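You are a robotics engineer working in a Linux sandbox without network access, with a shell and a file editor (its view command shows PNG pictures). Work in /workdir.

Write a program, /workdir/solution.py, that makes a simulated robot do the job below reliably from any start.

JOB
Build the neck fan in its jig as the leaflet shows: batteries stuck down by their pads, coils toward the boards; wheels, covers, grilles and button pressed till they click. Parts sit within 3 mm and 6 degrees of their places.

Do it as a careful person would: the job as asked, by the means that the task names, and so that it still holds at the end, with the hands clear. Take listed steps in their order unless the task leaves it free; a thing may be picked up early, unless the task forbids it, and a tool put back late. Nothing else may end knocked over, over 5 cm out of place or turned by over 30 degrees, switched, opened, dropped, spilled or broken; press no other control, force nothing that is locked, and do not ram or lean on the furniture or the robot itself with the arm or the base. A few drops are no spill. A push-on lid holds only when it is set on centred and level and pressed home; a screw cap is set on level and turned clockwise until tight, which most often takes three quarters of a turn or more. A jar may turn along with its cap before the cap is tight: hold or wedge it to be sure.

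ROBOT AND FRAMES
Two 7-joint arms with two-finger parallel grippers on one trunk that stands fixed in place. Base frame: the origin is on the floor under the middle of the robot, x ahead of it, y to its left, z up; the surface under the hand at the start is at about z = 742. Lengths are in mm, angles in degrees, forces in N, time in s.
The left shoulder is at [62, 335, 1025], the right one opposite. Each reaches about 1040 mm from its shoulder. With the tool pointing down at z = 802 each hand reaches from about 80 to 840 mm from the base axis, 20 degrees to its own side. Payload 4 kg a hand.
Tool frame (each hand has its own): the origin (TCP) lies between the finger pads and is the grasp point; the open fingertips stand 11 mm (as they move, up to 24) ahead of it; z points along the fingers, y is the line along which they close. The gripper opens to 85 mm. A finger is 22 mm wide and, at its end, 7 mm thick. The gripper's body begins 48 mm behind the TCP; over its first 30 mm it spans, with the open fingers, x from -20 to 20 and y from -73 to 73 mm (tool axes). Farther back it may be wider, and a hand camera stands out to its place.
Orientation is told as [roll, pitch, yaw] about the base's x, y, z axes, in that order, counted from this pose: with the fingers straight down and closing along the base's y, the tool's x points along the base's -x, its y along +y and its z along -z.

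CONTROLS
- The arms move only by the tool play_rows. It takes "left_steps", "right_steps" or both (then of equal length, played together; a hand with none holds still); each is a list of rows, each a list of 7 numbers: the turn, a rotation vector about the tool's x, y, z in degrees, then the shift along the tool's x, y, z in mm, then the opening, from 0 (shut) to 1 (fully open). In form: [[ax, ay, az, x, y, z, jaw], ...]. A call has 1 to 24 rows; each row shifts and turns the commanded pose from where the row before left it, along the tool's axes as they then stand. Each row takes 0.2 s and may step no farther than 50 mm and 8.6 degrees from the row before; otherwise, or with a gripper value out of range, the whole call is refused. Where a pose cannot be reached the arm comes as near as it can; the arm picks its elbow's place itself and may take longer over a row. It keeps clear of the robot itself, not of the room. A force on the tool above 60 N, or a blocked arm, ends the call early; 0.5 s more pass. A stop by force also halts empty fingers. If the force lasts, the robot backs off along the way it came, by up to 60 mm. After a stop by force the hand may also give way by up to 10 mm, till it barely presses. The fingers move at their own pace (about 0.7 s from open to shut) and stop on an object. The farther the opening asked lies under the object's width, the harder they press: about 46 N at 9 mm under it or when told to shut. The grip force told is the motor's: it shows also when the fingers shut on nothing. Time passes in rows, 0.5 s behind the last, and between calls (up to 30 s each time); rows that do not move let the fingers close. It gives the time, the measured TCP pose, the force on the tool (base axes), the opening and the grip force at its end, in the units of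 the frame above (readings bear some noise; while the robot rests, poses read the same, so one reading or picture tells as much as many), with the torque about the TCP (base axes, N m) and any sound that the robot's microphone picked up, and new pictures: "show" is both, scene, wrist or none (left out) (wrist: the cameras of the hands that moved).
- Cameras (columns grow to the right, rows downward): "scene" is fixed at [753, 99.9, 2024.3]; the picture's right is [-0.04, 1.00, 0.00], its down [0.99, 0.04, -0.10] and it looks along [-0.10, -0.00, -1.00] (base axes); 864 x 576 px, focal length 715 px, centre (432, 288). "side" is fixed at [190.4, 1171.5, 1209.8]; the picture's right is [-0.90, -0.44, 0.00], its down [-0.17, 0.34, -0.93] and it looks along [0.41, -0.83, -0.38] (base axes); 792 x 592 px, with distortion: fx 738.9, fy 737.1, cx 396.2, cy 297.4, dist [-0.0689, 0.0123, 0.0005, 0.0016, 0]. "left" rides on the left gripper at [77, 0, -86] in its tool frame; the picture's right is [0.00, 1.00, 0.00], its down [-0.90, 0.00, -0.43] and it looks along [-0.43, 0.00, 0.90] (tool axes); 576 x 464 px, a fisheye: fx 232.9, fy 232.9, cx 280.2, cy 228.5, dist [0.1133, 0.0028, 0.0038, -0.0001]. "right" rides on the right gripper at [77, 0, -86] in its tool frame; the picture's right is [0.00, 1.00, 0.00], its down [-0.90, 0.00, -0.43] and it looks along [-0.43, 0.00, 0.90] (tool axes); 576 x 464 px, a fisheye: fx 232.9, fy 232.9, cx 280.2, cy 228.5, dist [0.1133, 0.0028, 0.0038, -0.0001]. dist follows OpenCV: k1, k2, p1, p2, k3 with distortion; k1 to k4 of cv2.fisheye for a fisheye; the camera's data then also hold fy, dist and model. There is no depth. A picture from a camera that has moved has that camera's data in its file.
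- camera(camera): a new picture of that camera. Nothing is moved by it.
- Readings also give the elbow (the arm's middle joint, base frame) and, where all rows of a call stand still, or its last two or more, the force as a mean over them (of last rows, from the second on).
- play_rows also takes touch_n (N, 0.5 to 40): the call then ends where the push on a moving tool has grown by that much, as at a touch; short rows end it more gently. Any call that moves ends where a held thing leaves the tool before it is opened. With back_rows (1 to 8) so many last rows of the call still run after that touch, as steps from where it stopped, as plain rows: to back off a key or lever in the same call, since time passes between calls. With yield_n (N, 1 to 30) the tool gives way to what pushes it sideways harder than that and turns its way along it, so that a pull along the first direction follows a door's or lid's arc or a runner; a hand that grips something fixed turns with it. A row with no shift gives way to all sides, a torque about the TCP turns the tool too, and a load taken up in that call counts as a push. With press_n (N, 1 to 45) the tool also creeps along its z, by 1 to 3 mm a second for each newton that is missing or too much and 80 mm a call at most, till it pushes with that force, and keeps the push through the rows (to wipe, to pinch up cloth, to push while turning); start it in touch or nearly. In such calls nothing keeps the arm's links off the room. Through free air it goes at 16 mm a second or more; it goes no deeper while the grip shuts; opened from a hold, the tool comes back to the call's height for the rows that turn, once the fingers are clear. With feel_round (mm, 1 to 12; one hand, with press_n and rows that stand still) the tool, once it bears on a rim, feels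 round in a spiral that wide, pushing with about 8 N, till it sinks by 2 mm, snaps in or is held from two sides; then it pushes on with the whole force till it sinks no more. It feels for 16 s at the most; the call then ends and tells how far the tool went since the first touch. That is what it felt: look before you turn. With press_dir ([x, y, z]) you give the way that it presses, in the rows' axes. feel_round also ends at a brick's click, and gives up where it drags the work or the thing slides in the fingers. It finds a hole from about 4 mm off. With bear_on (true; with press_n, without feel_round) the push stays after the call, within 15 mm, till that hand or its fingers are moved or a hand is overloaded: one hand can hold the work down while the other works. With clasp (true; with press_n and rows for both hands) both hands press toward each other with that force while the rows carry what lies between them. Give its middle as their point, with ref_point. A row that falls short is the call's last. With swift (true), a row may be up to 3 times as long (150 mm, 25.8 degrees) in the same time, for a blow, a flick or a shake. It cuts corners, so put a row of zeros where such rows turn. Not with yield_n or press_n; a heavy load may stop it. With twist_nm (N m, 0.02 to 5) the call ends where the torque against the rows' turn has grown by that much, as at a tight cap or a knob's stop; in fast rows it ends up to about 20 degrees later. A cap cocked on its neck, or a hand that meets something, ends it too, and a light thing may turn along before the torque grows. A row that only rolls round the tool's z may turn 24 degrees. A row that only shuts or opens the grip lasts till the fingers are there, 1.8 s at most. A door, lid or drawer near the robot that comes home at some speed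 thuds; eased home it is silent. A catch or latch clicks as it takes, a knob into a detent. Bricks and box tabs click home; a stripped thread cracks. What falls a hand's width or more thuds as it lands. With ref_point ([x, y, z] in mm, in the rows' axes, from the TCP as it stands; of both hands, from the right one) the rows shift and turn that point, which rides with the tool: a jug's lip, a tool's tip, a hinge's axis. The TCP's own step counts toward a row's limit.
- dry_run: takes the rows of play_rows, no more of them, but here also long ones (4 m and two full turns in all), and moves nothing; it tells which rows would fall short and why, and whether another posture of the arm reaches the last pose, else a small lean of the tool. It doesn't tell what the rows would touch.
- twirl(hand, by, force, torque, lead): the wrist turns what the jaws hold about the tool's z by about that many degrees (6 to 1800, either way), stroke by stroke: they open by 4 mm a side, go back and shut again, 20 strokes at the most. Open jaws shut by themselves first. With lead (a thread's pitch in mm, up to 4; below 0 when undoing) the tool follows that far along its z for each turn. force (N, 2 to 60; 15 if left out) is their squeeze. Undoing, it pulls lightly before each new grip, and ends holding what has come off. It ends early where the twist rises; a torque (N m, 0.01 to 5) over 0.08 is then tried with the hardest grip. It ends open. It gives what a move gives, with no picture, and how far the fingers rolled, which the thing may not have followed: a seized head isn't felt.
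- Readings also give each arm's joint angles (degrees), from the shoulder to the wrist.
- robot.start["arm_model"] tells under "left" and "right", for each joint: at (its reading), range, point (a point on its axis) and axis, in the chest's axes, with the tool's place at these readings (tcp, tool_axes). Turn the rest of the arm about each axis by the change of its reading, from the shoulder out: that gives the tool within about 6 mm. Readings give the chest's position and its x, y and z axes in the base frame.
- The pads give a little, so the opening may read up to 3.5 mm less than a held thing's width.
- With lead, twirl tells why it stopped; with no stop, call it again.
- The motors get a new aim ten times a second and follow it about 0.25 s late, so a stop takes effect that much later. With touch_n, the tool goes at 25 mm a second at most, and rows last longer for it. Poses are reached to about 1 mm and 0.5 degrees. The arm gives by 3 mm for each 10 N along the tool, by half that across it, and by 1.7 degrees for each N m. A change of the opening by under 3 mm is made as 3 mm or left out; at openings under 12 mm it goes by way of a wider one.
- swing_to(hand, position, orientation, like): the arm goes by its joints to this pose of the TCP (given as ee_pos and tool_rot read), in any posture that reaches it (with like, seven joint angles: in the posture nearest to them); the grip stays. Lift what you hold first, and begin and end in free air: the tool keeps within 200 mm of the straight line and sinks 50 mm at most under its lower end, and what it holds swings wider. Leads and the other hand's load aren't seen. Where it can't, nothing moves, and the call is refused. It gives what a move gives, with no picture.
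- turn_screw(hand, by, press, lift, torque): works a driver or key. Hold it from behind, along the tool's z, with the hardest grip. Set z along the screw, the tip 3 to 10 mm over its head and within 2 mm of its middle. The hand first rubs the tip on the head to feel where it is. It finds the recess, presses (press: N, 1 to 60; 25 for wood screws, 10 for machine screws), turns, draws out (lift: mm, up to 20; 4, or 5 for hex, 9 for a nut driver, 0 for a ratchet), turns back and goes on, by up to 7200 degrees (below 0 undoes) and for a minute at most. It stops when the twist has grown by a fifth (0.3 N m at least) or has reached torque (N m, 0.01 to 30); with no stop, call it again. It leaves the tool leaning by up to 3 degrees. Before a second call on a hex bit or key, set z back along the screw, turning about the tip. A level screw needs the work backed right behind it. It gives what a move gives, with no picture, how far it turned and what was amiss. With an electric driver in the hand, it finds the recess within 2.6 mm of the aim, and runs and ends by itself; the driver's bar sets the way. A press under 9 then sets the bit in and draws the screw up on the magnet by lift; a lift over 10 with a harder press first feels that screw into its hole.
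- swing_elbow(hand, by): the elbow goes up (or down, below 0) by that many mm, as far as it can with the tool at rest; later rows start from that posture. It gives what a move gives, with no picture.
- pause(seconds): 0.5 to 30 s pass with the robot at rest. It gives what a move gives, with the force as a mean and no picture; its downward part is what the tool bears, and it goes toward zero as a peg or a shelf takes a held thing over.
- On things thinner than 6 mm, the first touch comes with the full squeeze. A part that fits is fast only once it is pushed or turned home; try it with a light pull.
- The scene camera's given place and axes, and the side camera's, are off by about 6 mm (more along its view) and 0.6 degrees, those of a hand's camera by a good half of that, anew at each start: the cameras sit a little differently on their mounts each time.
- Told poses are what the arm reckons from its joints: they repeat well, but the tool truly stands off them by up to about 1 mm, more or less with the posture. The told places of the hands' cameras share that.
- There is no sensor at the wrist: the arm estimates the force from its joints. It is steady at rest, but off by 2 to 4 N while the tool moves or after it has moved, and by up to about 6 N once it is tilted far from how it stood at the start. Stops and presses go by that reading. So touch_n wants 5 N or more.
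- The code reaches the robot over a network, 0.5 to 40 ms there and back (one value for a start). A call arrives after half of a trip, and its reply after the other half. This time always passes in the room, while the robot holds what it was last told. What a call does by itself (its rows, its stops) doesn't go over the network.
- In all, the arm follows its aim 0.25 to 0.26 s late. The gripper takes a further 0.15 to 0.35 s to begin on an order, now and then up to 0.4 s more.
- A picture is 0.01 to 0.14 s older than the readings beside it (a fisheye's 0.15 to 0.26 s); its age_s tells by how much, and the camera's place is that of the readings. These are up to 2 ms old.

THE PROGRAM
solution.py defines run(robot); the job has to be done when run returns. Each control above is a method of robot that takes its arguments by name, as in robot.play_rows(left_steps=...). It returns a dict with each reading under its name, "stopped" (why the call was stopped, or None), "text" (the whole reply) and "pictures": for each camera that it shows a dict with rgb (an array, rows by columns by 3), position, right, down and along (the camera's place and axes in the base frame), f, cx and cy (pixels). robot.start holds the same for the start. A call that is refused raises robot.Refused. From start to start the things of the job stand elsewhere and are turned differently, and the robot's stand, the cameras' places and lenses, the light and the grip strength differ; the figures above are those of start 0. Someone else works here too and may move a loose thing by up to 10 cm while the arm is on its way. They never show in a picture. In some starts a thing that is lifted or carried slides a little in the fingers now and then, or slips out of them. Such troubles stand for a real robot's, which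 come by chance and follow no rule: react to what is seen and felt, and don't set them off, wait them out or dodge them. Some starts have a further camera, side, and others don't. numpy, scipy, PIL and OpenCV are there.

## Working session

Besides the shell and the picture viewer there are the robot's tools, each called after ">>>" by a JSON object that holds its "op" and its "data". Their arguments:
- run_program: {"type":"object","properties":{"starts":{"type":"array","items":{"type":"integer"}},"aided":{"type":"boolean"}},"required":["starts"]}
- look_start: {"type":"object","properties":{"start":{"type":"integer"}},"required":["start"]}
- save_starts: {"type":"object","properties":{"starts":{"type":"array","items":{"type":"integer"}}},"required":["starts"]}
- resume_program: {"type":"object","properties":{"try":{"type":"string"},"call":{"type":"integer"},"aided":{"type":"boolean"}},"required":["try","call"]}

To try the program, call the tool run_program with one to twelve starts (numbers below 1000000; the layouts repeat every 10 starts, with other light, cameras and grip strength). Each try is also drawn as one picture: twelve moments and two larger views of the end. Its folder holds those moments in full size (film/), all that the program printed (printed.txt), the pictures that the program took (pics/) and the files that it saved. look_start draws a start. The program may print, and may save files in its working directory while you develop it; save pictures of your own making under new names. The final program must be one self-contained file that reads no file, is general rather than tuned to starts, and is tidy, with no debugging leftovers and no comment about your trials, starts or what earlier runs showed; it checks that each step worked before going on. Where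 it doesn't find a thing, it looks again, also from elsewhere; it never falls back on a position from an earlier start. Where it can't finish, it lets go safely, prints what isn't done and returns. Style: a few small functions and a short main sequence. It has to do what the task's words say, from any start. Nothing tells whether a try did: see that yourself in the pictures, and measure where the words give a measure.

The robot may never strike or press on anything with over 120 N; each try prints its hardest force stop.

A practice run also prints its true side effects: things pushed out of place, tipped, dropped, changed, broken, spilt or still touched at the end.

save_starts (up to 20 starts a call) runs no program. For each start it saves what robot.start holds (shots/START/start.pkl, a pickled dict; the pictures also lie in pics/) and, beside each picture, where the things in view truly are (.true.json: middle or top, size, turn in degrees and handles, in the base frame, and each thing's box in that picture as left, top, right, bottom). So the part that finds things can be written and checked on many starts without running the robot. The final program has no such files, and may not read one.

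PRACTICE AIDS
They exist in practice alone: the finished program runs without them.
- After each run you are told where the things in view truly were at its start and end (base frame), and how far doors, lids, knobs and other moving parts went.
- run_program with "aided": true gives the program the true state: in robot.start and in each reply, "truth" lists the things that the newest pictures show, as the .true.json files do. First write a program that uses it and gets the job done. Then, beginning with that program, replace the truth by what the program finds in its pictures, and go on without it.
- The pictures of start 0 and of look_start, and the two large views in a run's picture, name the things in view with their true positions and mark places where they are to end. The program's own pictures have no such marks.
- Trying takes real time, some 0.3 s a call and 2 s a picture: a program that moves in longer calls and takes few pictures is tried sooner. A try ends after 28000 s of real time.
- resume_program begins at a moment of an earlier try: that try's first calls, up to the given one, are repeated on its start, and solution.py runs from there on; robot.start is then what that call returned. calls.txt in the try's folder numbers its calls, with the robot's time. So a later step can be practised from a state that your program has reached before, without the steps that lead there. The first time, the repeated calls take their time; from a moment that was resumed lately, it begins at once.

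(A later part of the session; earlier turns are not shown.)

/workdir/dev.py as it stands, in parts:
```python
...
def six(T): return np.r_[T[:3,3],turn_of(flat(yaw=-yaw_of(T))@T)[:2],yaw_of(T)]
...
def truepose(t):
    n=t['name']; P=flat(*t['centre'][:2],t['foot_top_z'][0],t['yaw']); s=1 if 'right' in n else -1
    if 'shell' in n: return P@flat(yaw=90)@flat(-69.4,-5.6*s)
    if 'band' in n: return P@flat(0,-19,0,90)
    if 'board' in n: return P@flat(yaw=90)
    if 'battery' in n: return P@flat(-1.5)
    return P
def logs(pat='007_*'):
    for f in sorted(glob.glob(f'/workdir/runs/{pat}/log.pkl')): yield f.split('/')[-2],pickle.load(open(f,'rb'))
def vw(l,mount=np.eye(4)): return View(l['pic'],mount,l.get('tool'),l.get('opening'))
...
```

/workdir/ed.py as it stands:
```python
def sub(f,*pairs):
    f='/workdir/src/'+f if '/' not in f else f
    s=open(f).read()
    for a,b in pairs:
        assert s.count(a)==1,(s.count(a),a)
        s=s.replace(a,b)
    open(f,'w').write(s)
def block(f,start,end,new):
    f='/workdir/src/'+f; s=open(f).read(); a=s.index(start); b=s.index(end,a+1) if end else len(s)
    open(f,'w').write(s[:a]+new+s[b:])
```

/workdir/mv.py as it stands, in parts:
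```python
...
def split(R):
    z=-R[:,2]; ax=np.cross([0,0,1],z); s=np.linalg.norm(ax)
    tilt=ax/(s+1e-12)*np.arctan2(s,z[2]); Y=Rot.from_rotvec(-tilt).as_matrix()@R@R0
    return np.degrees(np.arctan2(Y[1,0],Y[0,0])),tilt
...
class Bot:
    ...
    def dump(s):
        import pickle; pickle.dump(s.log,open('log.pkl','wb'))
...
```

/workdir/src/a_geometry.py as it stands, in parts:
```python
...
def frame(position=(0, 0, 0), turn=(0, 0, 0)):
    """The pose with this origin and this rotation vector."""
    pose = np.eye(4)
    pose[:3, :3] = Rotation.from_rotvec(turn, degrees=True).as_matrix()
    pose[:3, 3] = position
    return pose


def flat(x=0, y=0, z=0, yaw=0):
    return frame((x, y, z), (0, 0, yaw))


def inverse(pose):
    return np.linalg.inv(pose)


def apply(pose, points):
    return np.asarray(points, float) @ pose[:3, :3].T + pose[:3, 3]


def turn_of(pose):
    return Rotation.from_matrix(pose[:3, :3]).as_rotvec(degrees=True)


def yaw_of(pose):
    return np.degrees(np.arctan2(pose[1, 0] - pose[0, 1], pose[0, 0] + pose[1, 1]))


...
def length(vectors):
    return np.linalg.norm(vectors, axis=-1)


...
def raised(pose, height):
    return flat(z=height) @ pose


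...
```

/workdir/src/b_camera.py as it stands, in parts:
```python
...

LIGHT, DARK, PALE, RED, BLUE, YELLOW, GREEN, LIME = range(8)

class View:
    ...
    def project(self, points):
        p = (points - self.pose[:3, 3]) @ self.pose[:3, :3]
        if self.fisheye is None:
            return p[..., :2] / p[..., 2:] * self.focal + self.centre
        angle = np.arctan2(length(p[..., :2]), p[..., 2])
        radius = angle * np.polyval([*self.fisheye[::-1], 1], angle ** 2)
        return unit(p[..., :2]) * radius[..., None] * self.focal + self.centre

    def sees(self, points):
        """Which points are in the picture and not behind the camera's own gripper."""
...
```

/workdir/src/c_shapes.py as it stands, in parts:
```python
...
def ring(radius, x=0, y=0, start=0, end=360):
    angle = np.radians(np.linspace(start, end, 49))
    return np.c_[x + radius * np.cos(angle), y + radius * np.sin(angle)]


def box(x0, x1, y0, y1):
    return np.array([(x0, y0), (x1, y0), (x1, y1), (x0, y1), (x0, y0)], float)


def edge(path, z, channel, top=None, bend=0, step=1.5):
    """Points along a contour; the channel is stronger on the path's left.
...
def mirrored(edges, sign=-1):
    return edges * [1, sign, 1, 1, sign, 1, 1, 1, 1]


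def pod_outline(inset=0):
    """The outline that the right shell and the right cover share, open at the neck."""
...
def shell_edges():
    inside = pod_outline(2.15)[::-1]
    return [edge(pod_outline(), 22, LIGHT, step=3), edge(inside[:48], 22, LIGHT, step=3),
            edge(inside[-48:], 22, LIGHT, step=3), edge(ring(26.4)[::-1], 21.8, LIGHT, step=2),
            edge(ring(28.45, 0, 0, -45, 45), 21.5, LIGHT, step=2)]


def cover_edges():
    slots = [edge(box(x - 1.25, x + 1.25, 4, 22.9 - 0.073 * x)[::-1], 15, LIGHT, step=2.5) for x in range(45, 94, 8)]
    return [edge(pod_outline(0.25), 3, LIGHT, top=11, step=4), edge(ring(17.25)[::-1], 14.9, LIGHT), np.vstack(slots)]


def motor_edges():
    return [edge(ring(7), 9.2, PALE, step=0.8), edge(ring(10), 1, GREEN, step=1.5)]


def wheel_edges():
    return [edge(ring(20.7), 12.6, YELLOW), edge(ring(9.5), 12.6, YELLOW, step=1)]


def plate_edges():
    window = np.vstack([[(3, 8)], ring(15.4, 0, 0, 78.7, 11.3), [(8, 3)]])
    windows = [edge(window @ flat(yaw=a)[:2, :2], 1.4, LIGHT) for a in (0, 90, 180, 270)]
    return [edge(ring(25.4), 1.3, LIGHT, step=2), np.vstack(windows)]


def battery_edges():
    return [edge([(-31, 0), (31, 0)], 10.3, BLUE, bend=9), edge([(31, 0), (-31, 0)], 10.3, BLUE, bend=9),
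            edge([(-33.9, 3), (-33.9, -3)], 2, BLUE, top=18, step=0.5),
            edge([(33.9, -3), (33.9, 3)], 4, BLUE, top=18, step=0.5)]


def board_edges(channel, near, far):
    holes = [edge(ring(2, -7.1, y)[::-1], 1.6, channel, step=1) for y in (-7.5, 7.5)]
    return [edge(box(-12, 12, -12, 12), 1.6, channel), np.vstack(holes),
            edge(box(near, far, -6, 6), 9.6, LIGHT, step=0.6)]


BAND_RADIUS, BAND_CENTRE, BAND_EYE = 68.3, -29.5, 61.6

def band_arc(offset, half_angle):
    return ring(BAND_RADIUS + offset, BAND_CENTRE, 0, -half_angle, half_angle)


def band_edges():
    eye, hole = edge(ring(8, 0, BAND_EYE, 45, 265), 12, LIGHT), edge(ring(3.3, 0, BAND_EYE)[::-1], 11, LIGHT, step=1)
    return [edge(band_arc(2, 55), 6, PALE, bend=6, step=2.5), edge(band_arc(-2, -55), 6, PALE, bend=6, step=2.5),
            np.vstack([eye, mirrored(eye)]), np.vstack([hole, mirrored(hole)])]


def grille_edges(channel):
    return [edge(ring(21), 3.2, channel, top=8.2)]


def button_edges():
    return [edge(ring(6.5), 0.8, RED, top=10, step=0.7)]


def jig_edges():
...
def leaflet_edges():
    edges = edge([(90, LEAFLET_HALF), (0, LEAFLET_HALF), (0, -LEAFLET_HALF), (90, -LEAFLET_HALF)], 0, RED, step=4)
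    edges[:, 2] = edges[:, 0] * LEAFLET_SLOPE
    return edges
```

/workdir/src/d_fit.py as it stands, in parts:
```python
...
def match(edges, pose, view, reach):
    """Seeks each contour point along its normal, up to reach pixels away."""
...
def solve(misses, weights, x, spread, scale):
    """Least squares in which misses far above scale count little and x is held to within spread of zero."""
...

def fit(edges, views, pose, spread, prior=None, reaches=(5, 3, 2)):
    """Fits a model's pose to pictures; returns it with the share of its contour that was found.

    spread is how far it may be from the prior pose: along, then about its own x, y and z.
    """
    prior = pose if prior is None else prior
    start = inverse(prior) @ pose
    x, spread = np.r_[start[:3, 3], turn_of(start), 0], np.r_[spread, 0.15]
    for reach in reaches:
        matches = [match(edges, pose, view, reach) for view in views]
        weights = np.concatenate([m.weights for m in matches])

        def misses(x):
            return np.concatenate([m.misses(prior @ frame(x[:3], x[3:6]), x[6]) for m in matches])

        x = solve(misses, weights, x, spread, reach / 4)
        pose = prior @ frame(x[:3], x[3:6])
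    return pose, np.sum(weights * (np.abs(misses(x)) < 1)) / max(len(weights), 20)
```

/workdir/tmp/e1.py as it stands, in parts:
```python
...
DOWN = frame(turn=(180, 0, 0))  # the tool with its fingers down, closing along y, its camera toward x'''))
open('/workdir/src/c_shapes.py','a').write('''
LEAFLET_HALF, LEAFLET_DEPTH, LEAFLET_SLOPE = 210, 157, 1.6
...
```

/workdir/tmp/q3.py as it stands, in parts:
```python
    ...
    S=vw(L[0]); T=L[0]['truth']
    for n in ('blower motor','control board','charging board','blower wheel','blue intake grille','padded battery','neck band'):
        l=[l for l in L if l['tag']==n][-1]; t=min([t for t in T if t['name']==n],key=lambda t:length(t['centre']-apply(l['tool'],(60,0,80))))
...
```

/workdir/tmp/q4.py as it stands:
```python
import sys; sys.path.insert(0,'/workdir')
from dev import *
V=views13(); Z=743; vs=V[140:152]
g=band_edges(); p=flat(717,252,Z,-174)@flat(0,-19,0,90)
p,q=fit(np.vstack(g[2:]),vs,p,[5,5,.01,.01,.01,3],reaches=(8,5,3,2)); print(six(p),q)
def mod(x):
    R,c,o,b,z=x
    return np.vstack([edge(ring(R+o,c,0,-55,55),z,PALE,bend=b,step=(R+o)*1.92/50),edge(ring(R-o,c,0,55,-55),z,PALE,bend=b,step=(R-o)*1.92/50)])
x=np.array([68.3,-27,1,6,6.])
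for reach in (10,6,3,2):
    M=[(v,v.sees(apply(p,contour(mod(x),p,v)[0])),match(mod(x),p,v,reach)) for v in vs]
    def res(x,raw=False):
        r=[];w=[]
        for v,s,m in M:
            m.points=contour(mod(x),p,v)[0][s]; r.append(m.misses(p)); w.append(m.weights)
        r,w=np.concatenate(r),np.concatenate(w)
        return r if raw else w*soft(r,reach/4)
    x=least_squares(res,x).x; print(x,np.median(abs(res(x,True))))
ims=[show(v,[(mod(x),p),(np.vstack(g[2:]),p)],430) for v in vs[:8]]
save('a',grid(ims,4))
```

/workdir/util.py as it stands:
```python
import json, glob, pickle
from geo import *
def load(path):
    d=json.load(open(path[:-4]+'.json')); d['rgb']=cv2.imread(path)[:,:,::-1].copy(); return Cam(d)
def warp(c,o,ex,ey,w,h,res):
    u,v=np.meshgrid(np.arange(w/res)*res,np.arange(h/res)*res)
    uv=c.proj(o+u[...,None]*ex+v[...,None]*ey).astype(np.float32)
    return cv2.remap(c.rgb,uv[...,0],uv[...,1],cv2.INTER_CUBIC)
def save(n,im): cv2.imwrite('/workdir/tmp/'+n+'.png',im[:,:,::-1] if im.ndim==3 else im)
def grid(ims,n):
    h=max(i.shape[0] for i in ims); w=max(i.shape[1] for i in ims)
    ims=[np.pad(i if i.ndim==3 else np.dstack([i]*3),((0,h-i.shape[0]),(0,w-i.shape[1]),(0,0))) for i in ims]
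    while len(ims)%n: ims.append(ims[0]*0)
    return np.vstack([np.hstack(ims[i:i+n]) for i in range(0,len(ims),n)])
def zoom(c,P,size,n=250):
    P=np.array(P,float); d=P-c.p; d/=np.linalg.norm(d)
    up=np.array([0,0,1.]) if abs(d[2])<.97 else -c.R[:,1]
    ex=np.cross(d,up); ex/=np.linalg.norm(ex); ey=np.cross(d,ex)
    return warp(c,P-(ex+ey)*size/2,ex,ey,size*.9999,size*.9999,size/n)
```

View /workdir/tmp/a.png

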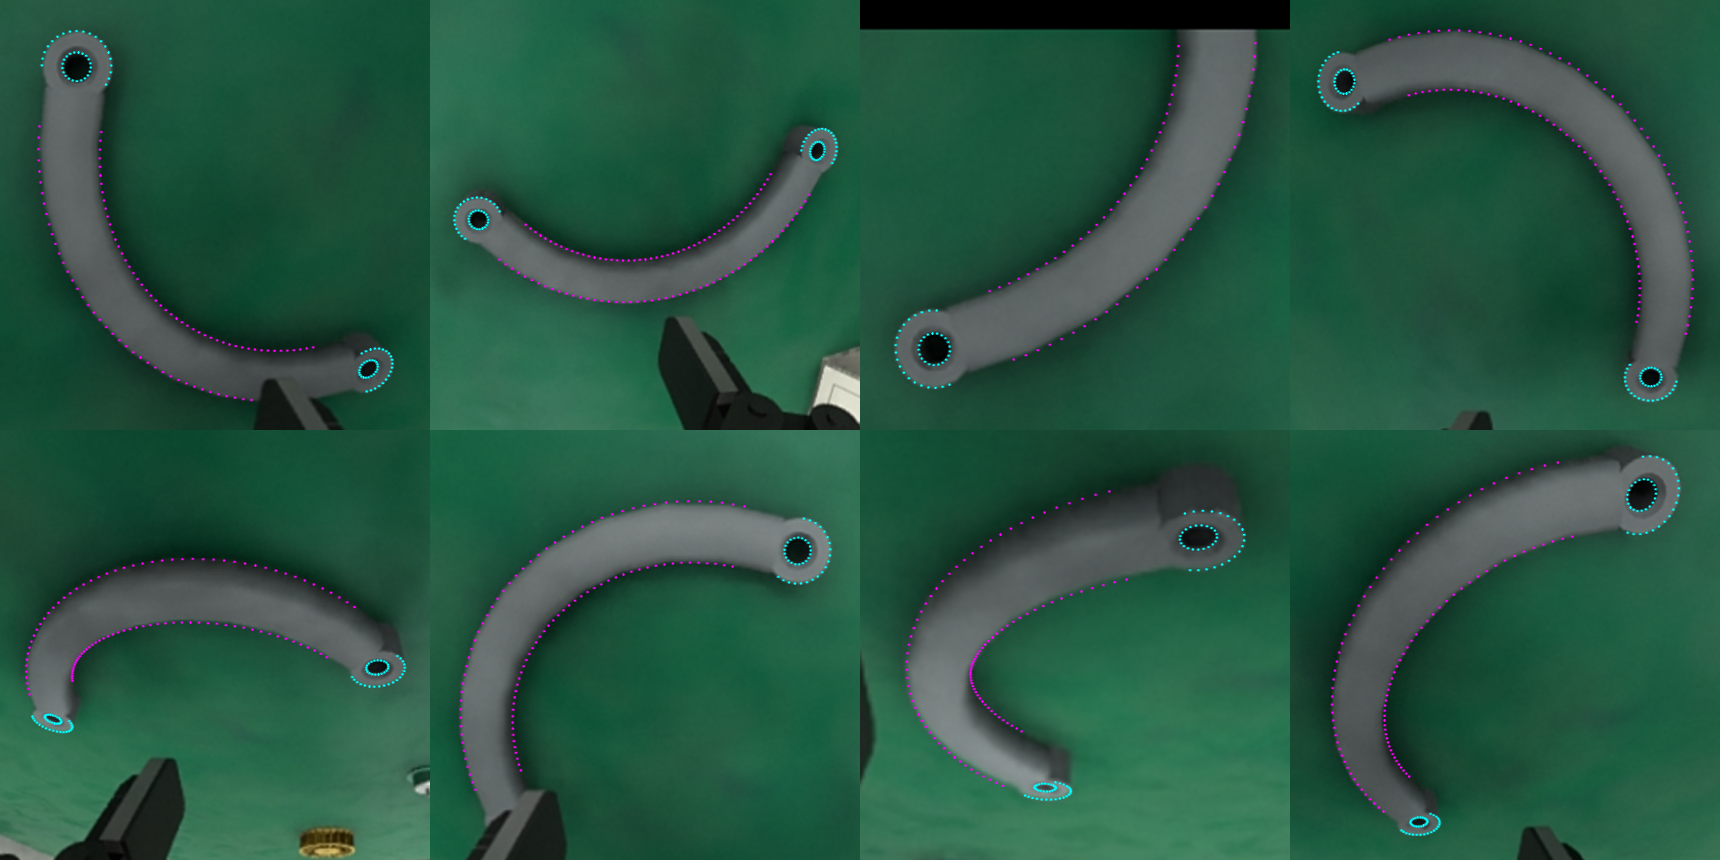

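```bash
cd /workdir && sed -i 's/z,PALE,bend/z,LIGHT,bend/g' tmp/q4.py && python3 tmp/q4.py | tail -1
cat > tmp/e2.py <<'E'
import sys; sys.path.insert(0,'/workdir')
from ed import *
block('d_fit.py','def fit(edges',None,'''def adjust(edges, views, place, x, spread, reaches):
    """Tunes x till the model at place(x, view) lies on the pictures; also tells the share of its contour found."""
    x, spread = np.r_[x, 0], np.r_[spread, 0.15]
    for reach in reaches:
        matches = [match(edges, place(x, view), view, reach) for view in views]
        weights = np.concatenate([m.weights for m in matches])

        def misses(x):
            return np.concatenate([m.misses(place(x, m.view), x[-1]) for m in matches])

        x = solve(misses, weights, x, spread, reach / 4)
    return x, np.sum(weights * (np.abs(misses(x)) < 1)) / max(len(weights), 20)


def fit(edges, views, pose, spread, reaches=(5, 3, 2)):
    """The pose of a model in these pictures, and the share of its contour that was found.

    spread is how far it may be from the given pose: along, then about its own x, y and z.
    """
    x, share = adjust(edges, views, lambda x, view: pose @ frame(x[:3], x[3:6]), np.zeros(6), spread, reaches)
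    return pose @ frame(x[:3], x[3:6]), share


def fit_mount(edges, views, pose):
    """The pose of a level model of known height, how the camera sits on its mount, and the share found."""
    def place(x, view):
        return view.pose @ inverse(view.told @ frame(x[3:6], x[6:9])) @ pose @ flat(*x[:2], 0, x[2])

    x, share = adjust(edges, views, place, np.zeros(9), (10, 10, 3, 5, 5, 5, 1, 1, 1), (16, 12, 8, 5, 3, 2))
    return pose @ flat(*x[:2], 0, x[2]), frame(x[3:6], x[6:9]), share

''')
sub('b_camera.py',("LIGHT, DARK, PALE, RED, BLUE, YELLOW, GREEN, LIME = range(8)","LIGHT, DARK, PALE, RED, BLUE, YELLOW, GREEN, LIME, BROWN = range(9)"))
E
python3 tmp/e2.py
cat > tmp/q5.py <<'E'
import sys; sys.path.insert(0,'/workdir')
from dev import *
import time
M={}
for name,L in logs():
    T=L[0]['truth']; Z=np.median([t['foot_top_z'][0] for t in T]); E=np.vstack(jig_edges()); out={}
    for h in('left','right'):
        t0=time.time()
        hi=[l for l in L if l['tag']=='high' and l['hand']==h][0]
        p,q=fit(jig_edges()[0],[vw(hi)],flat(*hi['J']),[30,30,15,.01,.01,8],(40,25,12,6,3))
        p2=p.copy(); p2[2,3]=Z+12
        J,m,q2=fit_mount(E,[vw(l) for l in L if l['tag'] in('cal','high') and l['hand']==h],p2)
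        print(name,h,six(p)[[0,1,2,5]],round(q,2),'|',six(J)[[0,1,2,5]],m[:3,3],turn_of(m),round(q2,2),round(time.time()-t0,1)); out[h]=m
    S=vw(L[0]); p,q=fit(jig_edges()[0],[S],J,[30,30,6,.01,.01,1],(14,8,4,2))
    S.pose=J@inverse(p)@S.pose; out['scene']=inverse(S.told)@S.pose; out['jig']=J
    r=max((fit(leaflet_edges(),[S],J@flat(162,y,-12),[30,60,.01,.01,.01,8],(25,15,8,4,2)) for y in(-50,50,150)),key=lambda r:r[1])
    print('   scene',round(q,2),'leaflet',six(inverse(J)@r[0])[[0,1,5]],round(r[1],2)); out['leaflet']=r[0]; M[name]=out
pickle.dump(M,open('tmp/cal007.pkl','wb'))
E
python3 tmp/q5.py
```

```text
[ 65.63 -26.41  -2.4    9.86   6.32] 0.4461580511987316
007_start10 left [674.51 131.26 761.92   6.05] 1.0 | [670.27 132.63 757.     6.28] [-0.58  2.54  6.79] [ 0.19  0.17 -0.28] 0.84 0.2
007_start10 right [670.4  128.2  753.29   6.33] 1.0 | [669.33 132.54 757.     7.18] [-3.68  0.57 -3.94] [ 0.16  0.4  -0.73] 0.89 0.2
   scene 1.0 leaflet [174.45  50.99  -4.12] 1.0
007_start11 left [635.11 213.16 760.96   1.91] 1.0 | [631.29 211.46 758.     2.36] [2.32 1.61 1.86] [-0.2   0.02 -0.46] 0.87 0.2
007_start11 right [630.28 207.07 755.75   1.97] 1.0 | [631.21 210.55 758.     2.31] [-0.57 -0.63 -3.5 ] [ 0.17  0.01 -0.36] 0.92 0.2
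   scene 1.0 leaflet [165.19  13.48  -5.66] 0.99
007_start12 left [632.06  47.45 755.81  -3.06] 1.0 | [628.97  45.18 756.    -4.17] [ 2.01  1.83 -1.68] [-0.01 -0.48  0.9 ] 0.86 0.2
007_start12 right [633.78  50.71 762.67  -3.1 ] 1.0 | [630.55  46.77 756.    -2.78] [1.69 2.05 8.17] [ 0.13  0.22 -0.26] 0.9 0.2
   scene 1.0 leaflet [181.21  22.59  -0.57] 1.0
007_start14 left [669.33 -13.96 758.9   -2.53] 1.0 | [664.83 -18.35 754.    -3.75] [ 4.54 -0.04  4.78] [ 0.2  -0.47  1.1 ] 0.85 0.1
007_start14 right [669.57 -11.76 759.97  -3.21] 1.0 | [665.06 -17.63 754.    -3.06] [4.04 1.38 6.51] [-0.43  0.02 -0.14] 0.92 0.2
   scene 1.0 leaflet [170.48 -79.09   0.13] 0.9
007_start15 left [593.96 162.22 752.07   0.02] 0.99 | [596.14 162.1  756.     0.34] [ 0.09 -0.51 -5.72] [-0.11  0.04 -0.41] 0.88 0.2
007_start15 right [599.21 163.48 757.86   0.09] 1.0 | [596.57 160.64 756.     0.12] [-0.32  2.14  2.62] [-0.15  0.12  0.06] 0.85 0.2
   scene 1.0 leaflet [183.34 -73.01  -2.08] 0.99
007_start16 left [624.09 196.42 743.13   1.52] 1.0 | [624.62 197.83 746.     1.87] [-1.45 -0.02 -4.75] [-0.28  0.07 -0.38] 0.93 0.2
007_start16 right [624.5  197.51 744.82   1.34] 1.0 | [622.   197.36 746.     2.5 ] [-0.2   1.32 -2.51] [-0.27  0.56 -1.01] 0.86 0.2
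   scene 1.0 leaflet [175.34  26.69   3.86] 0.83
007_start17 left [637.04  16.65 744.96   1.12] 1.0 | [634.74  15.29 745.     0.49] [ 1.01  1.1  -0.27] [ 0.01 -0.15  0.57] 0.94 0.2
007_start17 right [642.91  13.85 747.42   0.97] 1.0 | [635.95  15.88 745.     1.18] [-4.02  3.64  4.24] [ 0.09 -0.03 -0.26] 0.93 0.2
   scene 1.0 leaflet [175.19 -11.69   2.92] 0.96
007_start18 left [640.27 144.3  742.11   5.5 ] 1.0 | [639.19 142.51 744.     4.55] [ 1.63  1.35 -2.77] [ 0.01 -0.46  0.7 ] 0.92 0.2
007_start18 right [638.27 141.69 737.96   5.36] 1.0 | [639.79 143.08 744.     5.36] [ 2.82  0.12 -7.39] [-0.16 -0.45 -0.14] 0.89 0.2
   scene 1.0 leaflet [156.93 -10.68  -2.66] 0.85
007_start19 left [664.08 107.61 753.06   5.34] 1.0 | [659.8  105.49 755.     4.33] [ 4.52  3.87 -1.34] [ 0.07 -0.72  0.67] 0.86 0.2
007_start19 right [661.63 105.83 755.02   4.8 ] 1.0 | [661.77 104.75 755.     4.95] [ 0.08  0.33 -0.21] [-0.02  0.22 -0.01] 0.91 0.2
   scene 1.0 leaflet [173.42   1.25   0.02] 0.96
007_start3 left [650.62 -62.45 738.43   3.17] 1.0 | [650.48 -70.24 743.     1.87] [ 5.25 -1.39 -6.49] [ 0.09 -0.43  1.12] 0.94 0.2
007_start3 right [653.13 -73.6  747.24   2.71] 0.98 | [651.76 -69.77 743.     2.66] [-1.62 -0.6   3.49] [ 0.22 -0.4  -0.06] 0.92 0.2
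   scene 0.98 leaflet [180.94  16.59   2.11] 0.99
```

```bash
cd /workdir && cat > tmp/e3.py <<'E'
import sys; sys.path.insert(0,'/workdir')
from ed import *
sub('b_camera.py',("GREEN, LIME, BROWN = range(9)","GREEN, LIME = range(8)"))
sub('c_shapes.py',("BAND_RADIUS, BAND_CENTRE, BAND_EYE = 68.3, -29.5, 61.6","BAND_RADIUS, BAND_CENTRE, BAND_EYE = 65.7, -26.5, 61.6"),
 ("edge(band_arc(2, 55), 6, PALE, bend=6, step=2.5), edge(band_arc(-2, -55), 6, PALE, bend=6, step=2.5)","edge(band_arc(0, 55), 6, LIGHT, bend=7.4, step=2.5), edge(band_arc(0, -55), 6, LIGHT, bend=7.4, step=2.5)"))
E
python3 tmp/e3.py
cat > src/e_find.py <<'E'

# ---------------------------------------------------------------- finding shapes by their colours

def colours_of(rgb):
    hue, strength, value = cv2.split(cv2.cvtColor(rgb.astype(np.float32), cv2.COLOR_RGB2HSV))

    def hues(low, high):
        return ((hue - low) % 360 < high - low) & (strength > 0.26)

    mat = hues(95, 182)
    return {"mat": mat, "lime": hues(80, np.median(hue[mat]) - 9 if mat.any() else 140), "jig": hues(5, 30),
            "pale": (strength <= 0.26) & (value > 45), "blue": hues(192, 222), "navy": hues(212, 270),
            "yellow": hues(28, 70), "red": hues(-45, 11)}


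def stamp(path, size, width=0):
    """A filter that averages over a polygon, or over a stripe of that width round it; all in pixels."""
    fine = np.zeros((4 * size, 4 * size), np.uint8)
    corners = [np.round(4 * path + 2 * size - 0.5).astype(np.int32)]
    if width:
        cv2.polylines(fine, corners, True, 1, int(8 * width))
    cv2.fillPoly(fine, corners, 0 if width else 1)
    return fine.reshape(size, 4, size, 4).sum(axis=(1, 3)).astype(np.float32) / fine.sum()


class Chart:
    """A picture redrawn as the bench looks from straight above, sorted into colours."""

    def __init__(self, view, centre, half, step):
        x, y = np.meshgrid(np.arange(-half[0], half[0], step), np.arange(-half[1], half[1], step))
        self.step, self.points = step, np.dstack([x, y, 0 * x]) + np.asarray(centre, float)
        rgb = cv2.remap(view.rgb, view.project(self.points).astype(np.float32), None, cv2.INTER_LINEAR)
        colours, seen = colours_of(rgb), view.sees(self.points)
        bench = cv2.morphologyEx(np.uint8(seen & (colours["mat"] | colours["jig"])), cv2.MORPH_OPEN, np.ones((3, 3)))
        bench = cv2.morphologyEx(bench, cv2.MORPH_CLOSE, np.ones((7, 7)))
        outlines = sorted(cv2.findContours(bench, cv2.RETR_EXTERNAL, cv2.CHAIN_APPROX_SIMPLE)[0], key=cv2.contourArea)
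        self.bench = seen & (cv2.fillPoly(0 * bench, [cv2.convexHull(o) for o in outlines[-1:]], 1) > 0)
        self.colours = {name: np.float32(mask & self.bench) for name, mask in colours.items()}

    def share(self, colours, path, width=0):
        """For each point, how much of the polygon laid there, or of a stripe round it, has these colours."""
        size = 2 * int((np.abs(path).max() + width) / self.step) + 3
        mask = sum(self.colours[name] for name in colours.split())
        return cv2.filter2D(mask, -1, stamp(path / self.step, size, width / self.step), borderType=cv2.BORDER_CONSTANT)

    def scores(self, patches, yaw):
        turn = flat(yaw=yaw)[:2, :2].T
        score = 1 - self.share(patches[0][0], patches[0][1] @ turn, width=6)
        for colours, path in patches:
            share = self.share(colours.removeprefix("not "), path @ turn)
            score *= 1 - share if colours.startswith("not ") else share
        return score

    def spots(self, patches, yaws, count=6):
        """The best places for a pattern of coloured patches, the first of which is its outline: (score, pose)."""
        scores = np.array([self.scores(patches, yaw) for yaw in yaws])
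        best, found = scores.max(axis=0), []
        for _ in range(count):
            i, j = np.unravel_index(best.argmax(), best.shape)
            found.append((best[i, j], flat(*self.points[i, j], yaws[scores[:, i, j].argmax()])))
            best[length(self.points - self.points[i, j]) < 22] = 0
        return found

E
cat > tmp/q6.py <<'E'
import sys; sys.path.insert(0,'/workdir')
from dev import *
import time
M=pickle.load(open('tmp/cal007.pkl','rb'))
po=pod_outline(); fl=np.array([1,-1]); A=np.arange(0,360,5)
K={'right bare shell':([('pale',po),('pale',ring(14))],A,18,shell_edges()),'left bare shell':([('pale',po*fl),('pale',ring(14))],A,18,[mirrored(e) for e in shell_edges()]),
'right shell cover':([('pale',po),('not pale',ring(13))],A,12,cover_edges()),'left shell cover':([('pale',po*fl),('not pale',ring(13))],A,12,[mirrored(e) for e in cover_edges()]),
'blower motor':([('pale',ring(7)),('not lime',ring(15))],[0],9,motor_edges()),
'blower wheel':([('yellow',ring(20.5))],[0],11,wheel_edges()),
'window plate':([('pale',ring(25.4)),('not pale',ring(3,8.3,8.3)),('not pale',ring(3,-8.3,-8.3))],A[:18],2,plate_edges()),
'padded battery':([('blue',box(-34,34,-9,9))],A[:36],11,battery_edges()),
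'control board':([('lime pale',box(-12,12,-12,12)),('pale',box(2,8,-5,5)),('not pale',box(-12,-3,-12,12))],A,5,board_edges(LIME,.8,9.4)),
'charging board':([('navy pale',box(-12,12,-12,12)),('pale',box(1,6.5,-5,5)),('navy',box(-12,-3,-12,12))],A,5,board_edges(BLUE,1,6.5)),
'neck band':([('pale',np.vstack([band_arc(7,72),band_arc(-7,-72)]))],A,8,band_edges()),
'blue intake grille':([('blue',ring(21))],[0],8,grille_edges(BLUE)),
'red grille':([('red',ring(21))],[0],8,grille_edges(RED)),'button':([('red',ring(6.5))],[0],8,button_edges())}
D=list(logs())
for n in K:
    if sys.argv[1:] and not any(a in n for a in sys.argv[1:]): continue
    P,Y,z,E=K[n]; a=[];b=[];c=[]; t0=time.time()
    for name,L in D:
        m=M[name]; T=L[0]['truth']; Z=m['jig'][2,3]-12
        S=vw(L[0],m['scene']); ch=Chart(S,(650,100,Z+z),(450,800),2)
        lf=cv2.convexHull(S.project(apply(m['leaflet'],[(x,y,zz) for y in(-213,213) for x,zz in((-3,0),(160,256),(230,0))])).astype(np.int32))
        hid=cv2.remap(cv2.fillPoly(np.zeros(S.rgb.shape[:2],np.uint8),[lf],1),S.project(ch.points).astype(np.float32),None,0)
        for k in ch.colours: ch.colours[k]*=1-hid
        tp=[truepose(t) for t in T if t['name']==n]
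        sp=ch.spots(P,Y); ok=[any(length((p-q)[:2,3])<14 for q in tp) for s,p in sp] if tp else [1,0,0,0,0,0]
        far=[all(length((p-q)[:2,3])>40 for q in tp or [sp[0][1]]) for s,p in sp]
        g=[s for (s,p),o in zip(sp,ok) if o]
        a.append('%2d/%2d'%(100*min(g) if len(g)>=max(len(tp),1) else 0,100*max([0]+[s for (s,p),o in zip(sp,far) if o])))
        for l in L:
            if l['tag']==n or (l['tag'],n) in(('blower motor','control board'),('control board','blower motor')) or ('shell' in n and l['tag']==n.replace('right','left')):
                v=vw(l,m[l['hand']]); q=min([truepose(t) for t in T if t['name']==l['tag']],key=lambda q:length(q[:3,3]-apply(l['tool'],(60,0,80))))
                s,p=Chart(v,q[:3,3]+[0,0,z],(190,190) if 'shell' in n else (80,80) if n[:3] in('nec','pad') else (40,40),2 if 'shell' in n else 1).spots(P,Y,1)[0]
                f,sh=fit(np.vstack(E),[v],raised(p,-z),[5,5,1,.5,.5,8 if len(Y)>1 else .01],(8,5,3,2))
                if l['tag']==n: b.append((s,sh,length((f-q)[:2,3]),abs((yaw_of(f)-yaw_of(q)+len(Y)*2.5)%(len(Y)*5)-len(Y)*2.5)))
                else: c.append((s,sh))
    b=np.array(b or [[0]*4]); print(f'{n:18}',*a,'| min',b.min(0)[:2],'max',b.max(0)[2:],'rival',np.max(c,0) if c else '',round(time.time()-t0),flush=True)
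E
python3 tmp/q6.py
```

```text
right bare shell   68/68 82/68 69/70 65/73 85/66  0/63  0/67 77/73 87/66 83/67 | min [0.72 0.98] max [1.8  1.57] rival [0.76 0.81] 47
left bare shell    72/67 73/71 80/66  0/73  0/75  0/64 76/66 78/71 70/76 71/71 | min [0.71 0.99] max [2.42 1.69] rival  38
right shell cover  69/69 79/67 74/65 75/59 82/63 53/49 70/65 82/62 78/65 79/65 | min [0.73 1.  ] max [1.16 0.9 ] rival [0.71 0.56] 45
left shell cover   80/63 78/66 75/65 62/65 69/70  0/50 75/63 70/68 72/67 72/65 | min [0.74 1.  ] max [1.55 1.72] rival  39
blower motor       85/85 83/69 79/70 88/78 79/65 80/77 89/75 85/68 86/69 85/64 | min [0.86 0.54] max [1.97 2.  ] rival [0.49 0.37] 2
blower wheel       27/ 0 87/ 0 82/ 0 80/ 0 78/ 0  0/ 0 87/ 0 77/ 0 75/ 0 74/ 0 | min [0.93 0.99] max [2.3 2. ] rival  2
window plate       39/32 53/32 64/32 71/32  0/33  0/37 44/32 60/34 65/32 73/33 | min [0.75 0.94] max [2.45 1.78] rival  11
padded battery     80/ 0 81/ 0 84/ 0 77/ 0 79/ 0  0/ 0 80/ 0 79/ 0 83/ 0 74/ 0 | min [0.8 1. ] max [2.5  1.16] rival  15
control board      83/54 82/52 84/57 68/50 80/54 77/54 86/54 81/53 85/53 76/54 | min [0.85 0.78] max [2.32 1.12] rival [0.3  0.25] 29
charging board     55/ 1 42/ 4 40/ 1 56/ 2 49/ 0 56/ 3 52/ 0 40/10 37/ 0 52/ 1 | min [0.58 0.97] max [1.81 1.81] rival  25
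neck band          86/43 87/43 85/43 83/44 84/43  0/42 85/43 82/43 88/43 82/42 | min [0.83 0.96] max [2.89 1.49] rival  26
blue intake grille 84/49 92/51 89/50 75/52 90/51 72/50 83/50 82/49 88/51 87/52 | min [0.92 1.  ] max [1.26 2.  ] rival  1
red grille         54/45 88/44 90/44 51/45 92/45 91/44 90/44 94/45 87/45 92/45 | min [0 0] max [0 0] rival  1
button             56/50 70/49 76/51 49/48 66/50 79/50 70/48 80/50 66/50 83/51 | min [0 0] max [0 0] rival  1
```

```bash
cd /workdir && cat >> dev.py <<'E'
COL=dict(mat=(0,70,0),lime=(0,255,0),jig=(120,70,30),pale=(255,255,255),blue=(0,120,255),navy=(120,0,255),yellow=(255,255,0),red=(255,0,0))
def classes(ch):
    im=np.zeros(ch.bench.shape+(3,),np.uint8); im[~ch.bench]=60
    for k,c in COL.items(): im[ch.colours[k]>0]=c
    return im.transpose(1,0,2)[::-1,::-1].copy()
E
cat > tmp/q7.py <<'E'
import sys; sys.path.insert(0,'/workdir')
from dev import *
M=pickle.load(open('tmp/cal007.pkl','rb')); ims=[]
for name,L in logs('007_start1[0456]'):
    m=M[name]; S=vw(L[0],m['scene']); ch=Chart(S,(650,100,m['jig'][2,3]),(450,800),2)
    a=cv2.remap(S.rgb,S.project(ch.points).astype(np.float32),None,1).transpose(1,0,2)[::-1,::-1].copy()
    for t in L[0]['truth']: cv2.circle(a,(int((900-t['centre'][1])/2),int((1100-t['centre'][0])/2)),2,(255,0,255),-1)
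    ims+=[a,classes(ch)]
save('a',grid(ims,2))
E
python3 tmp/q7.py
```

```text
(no output)
```

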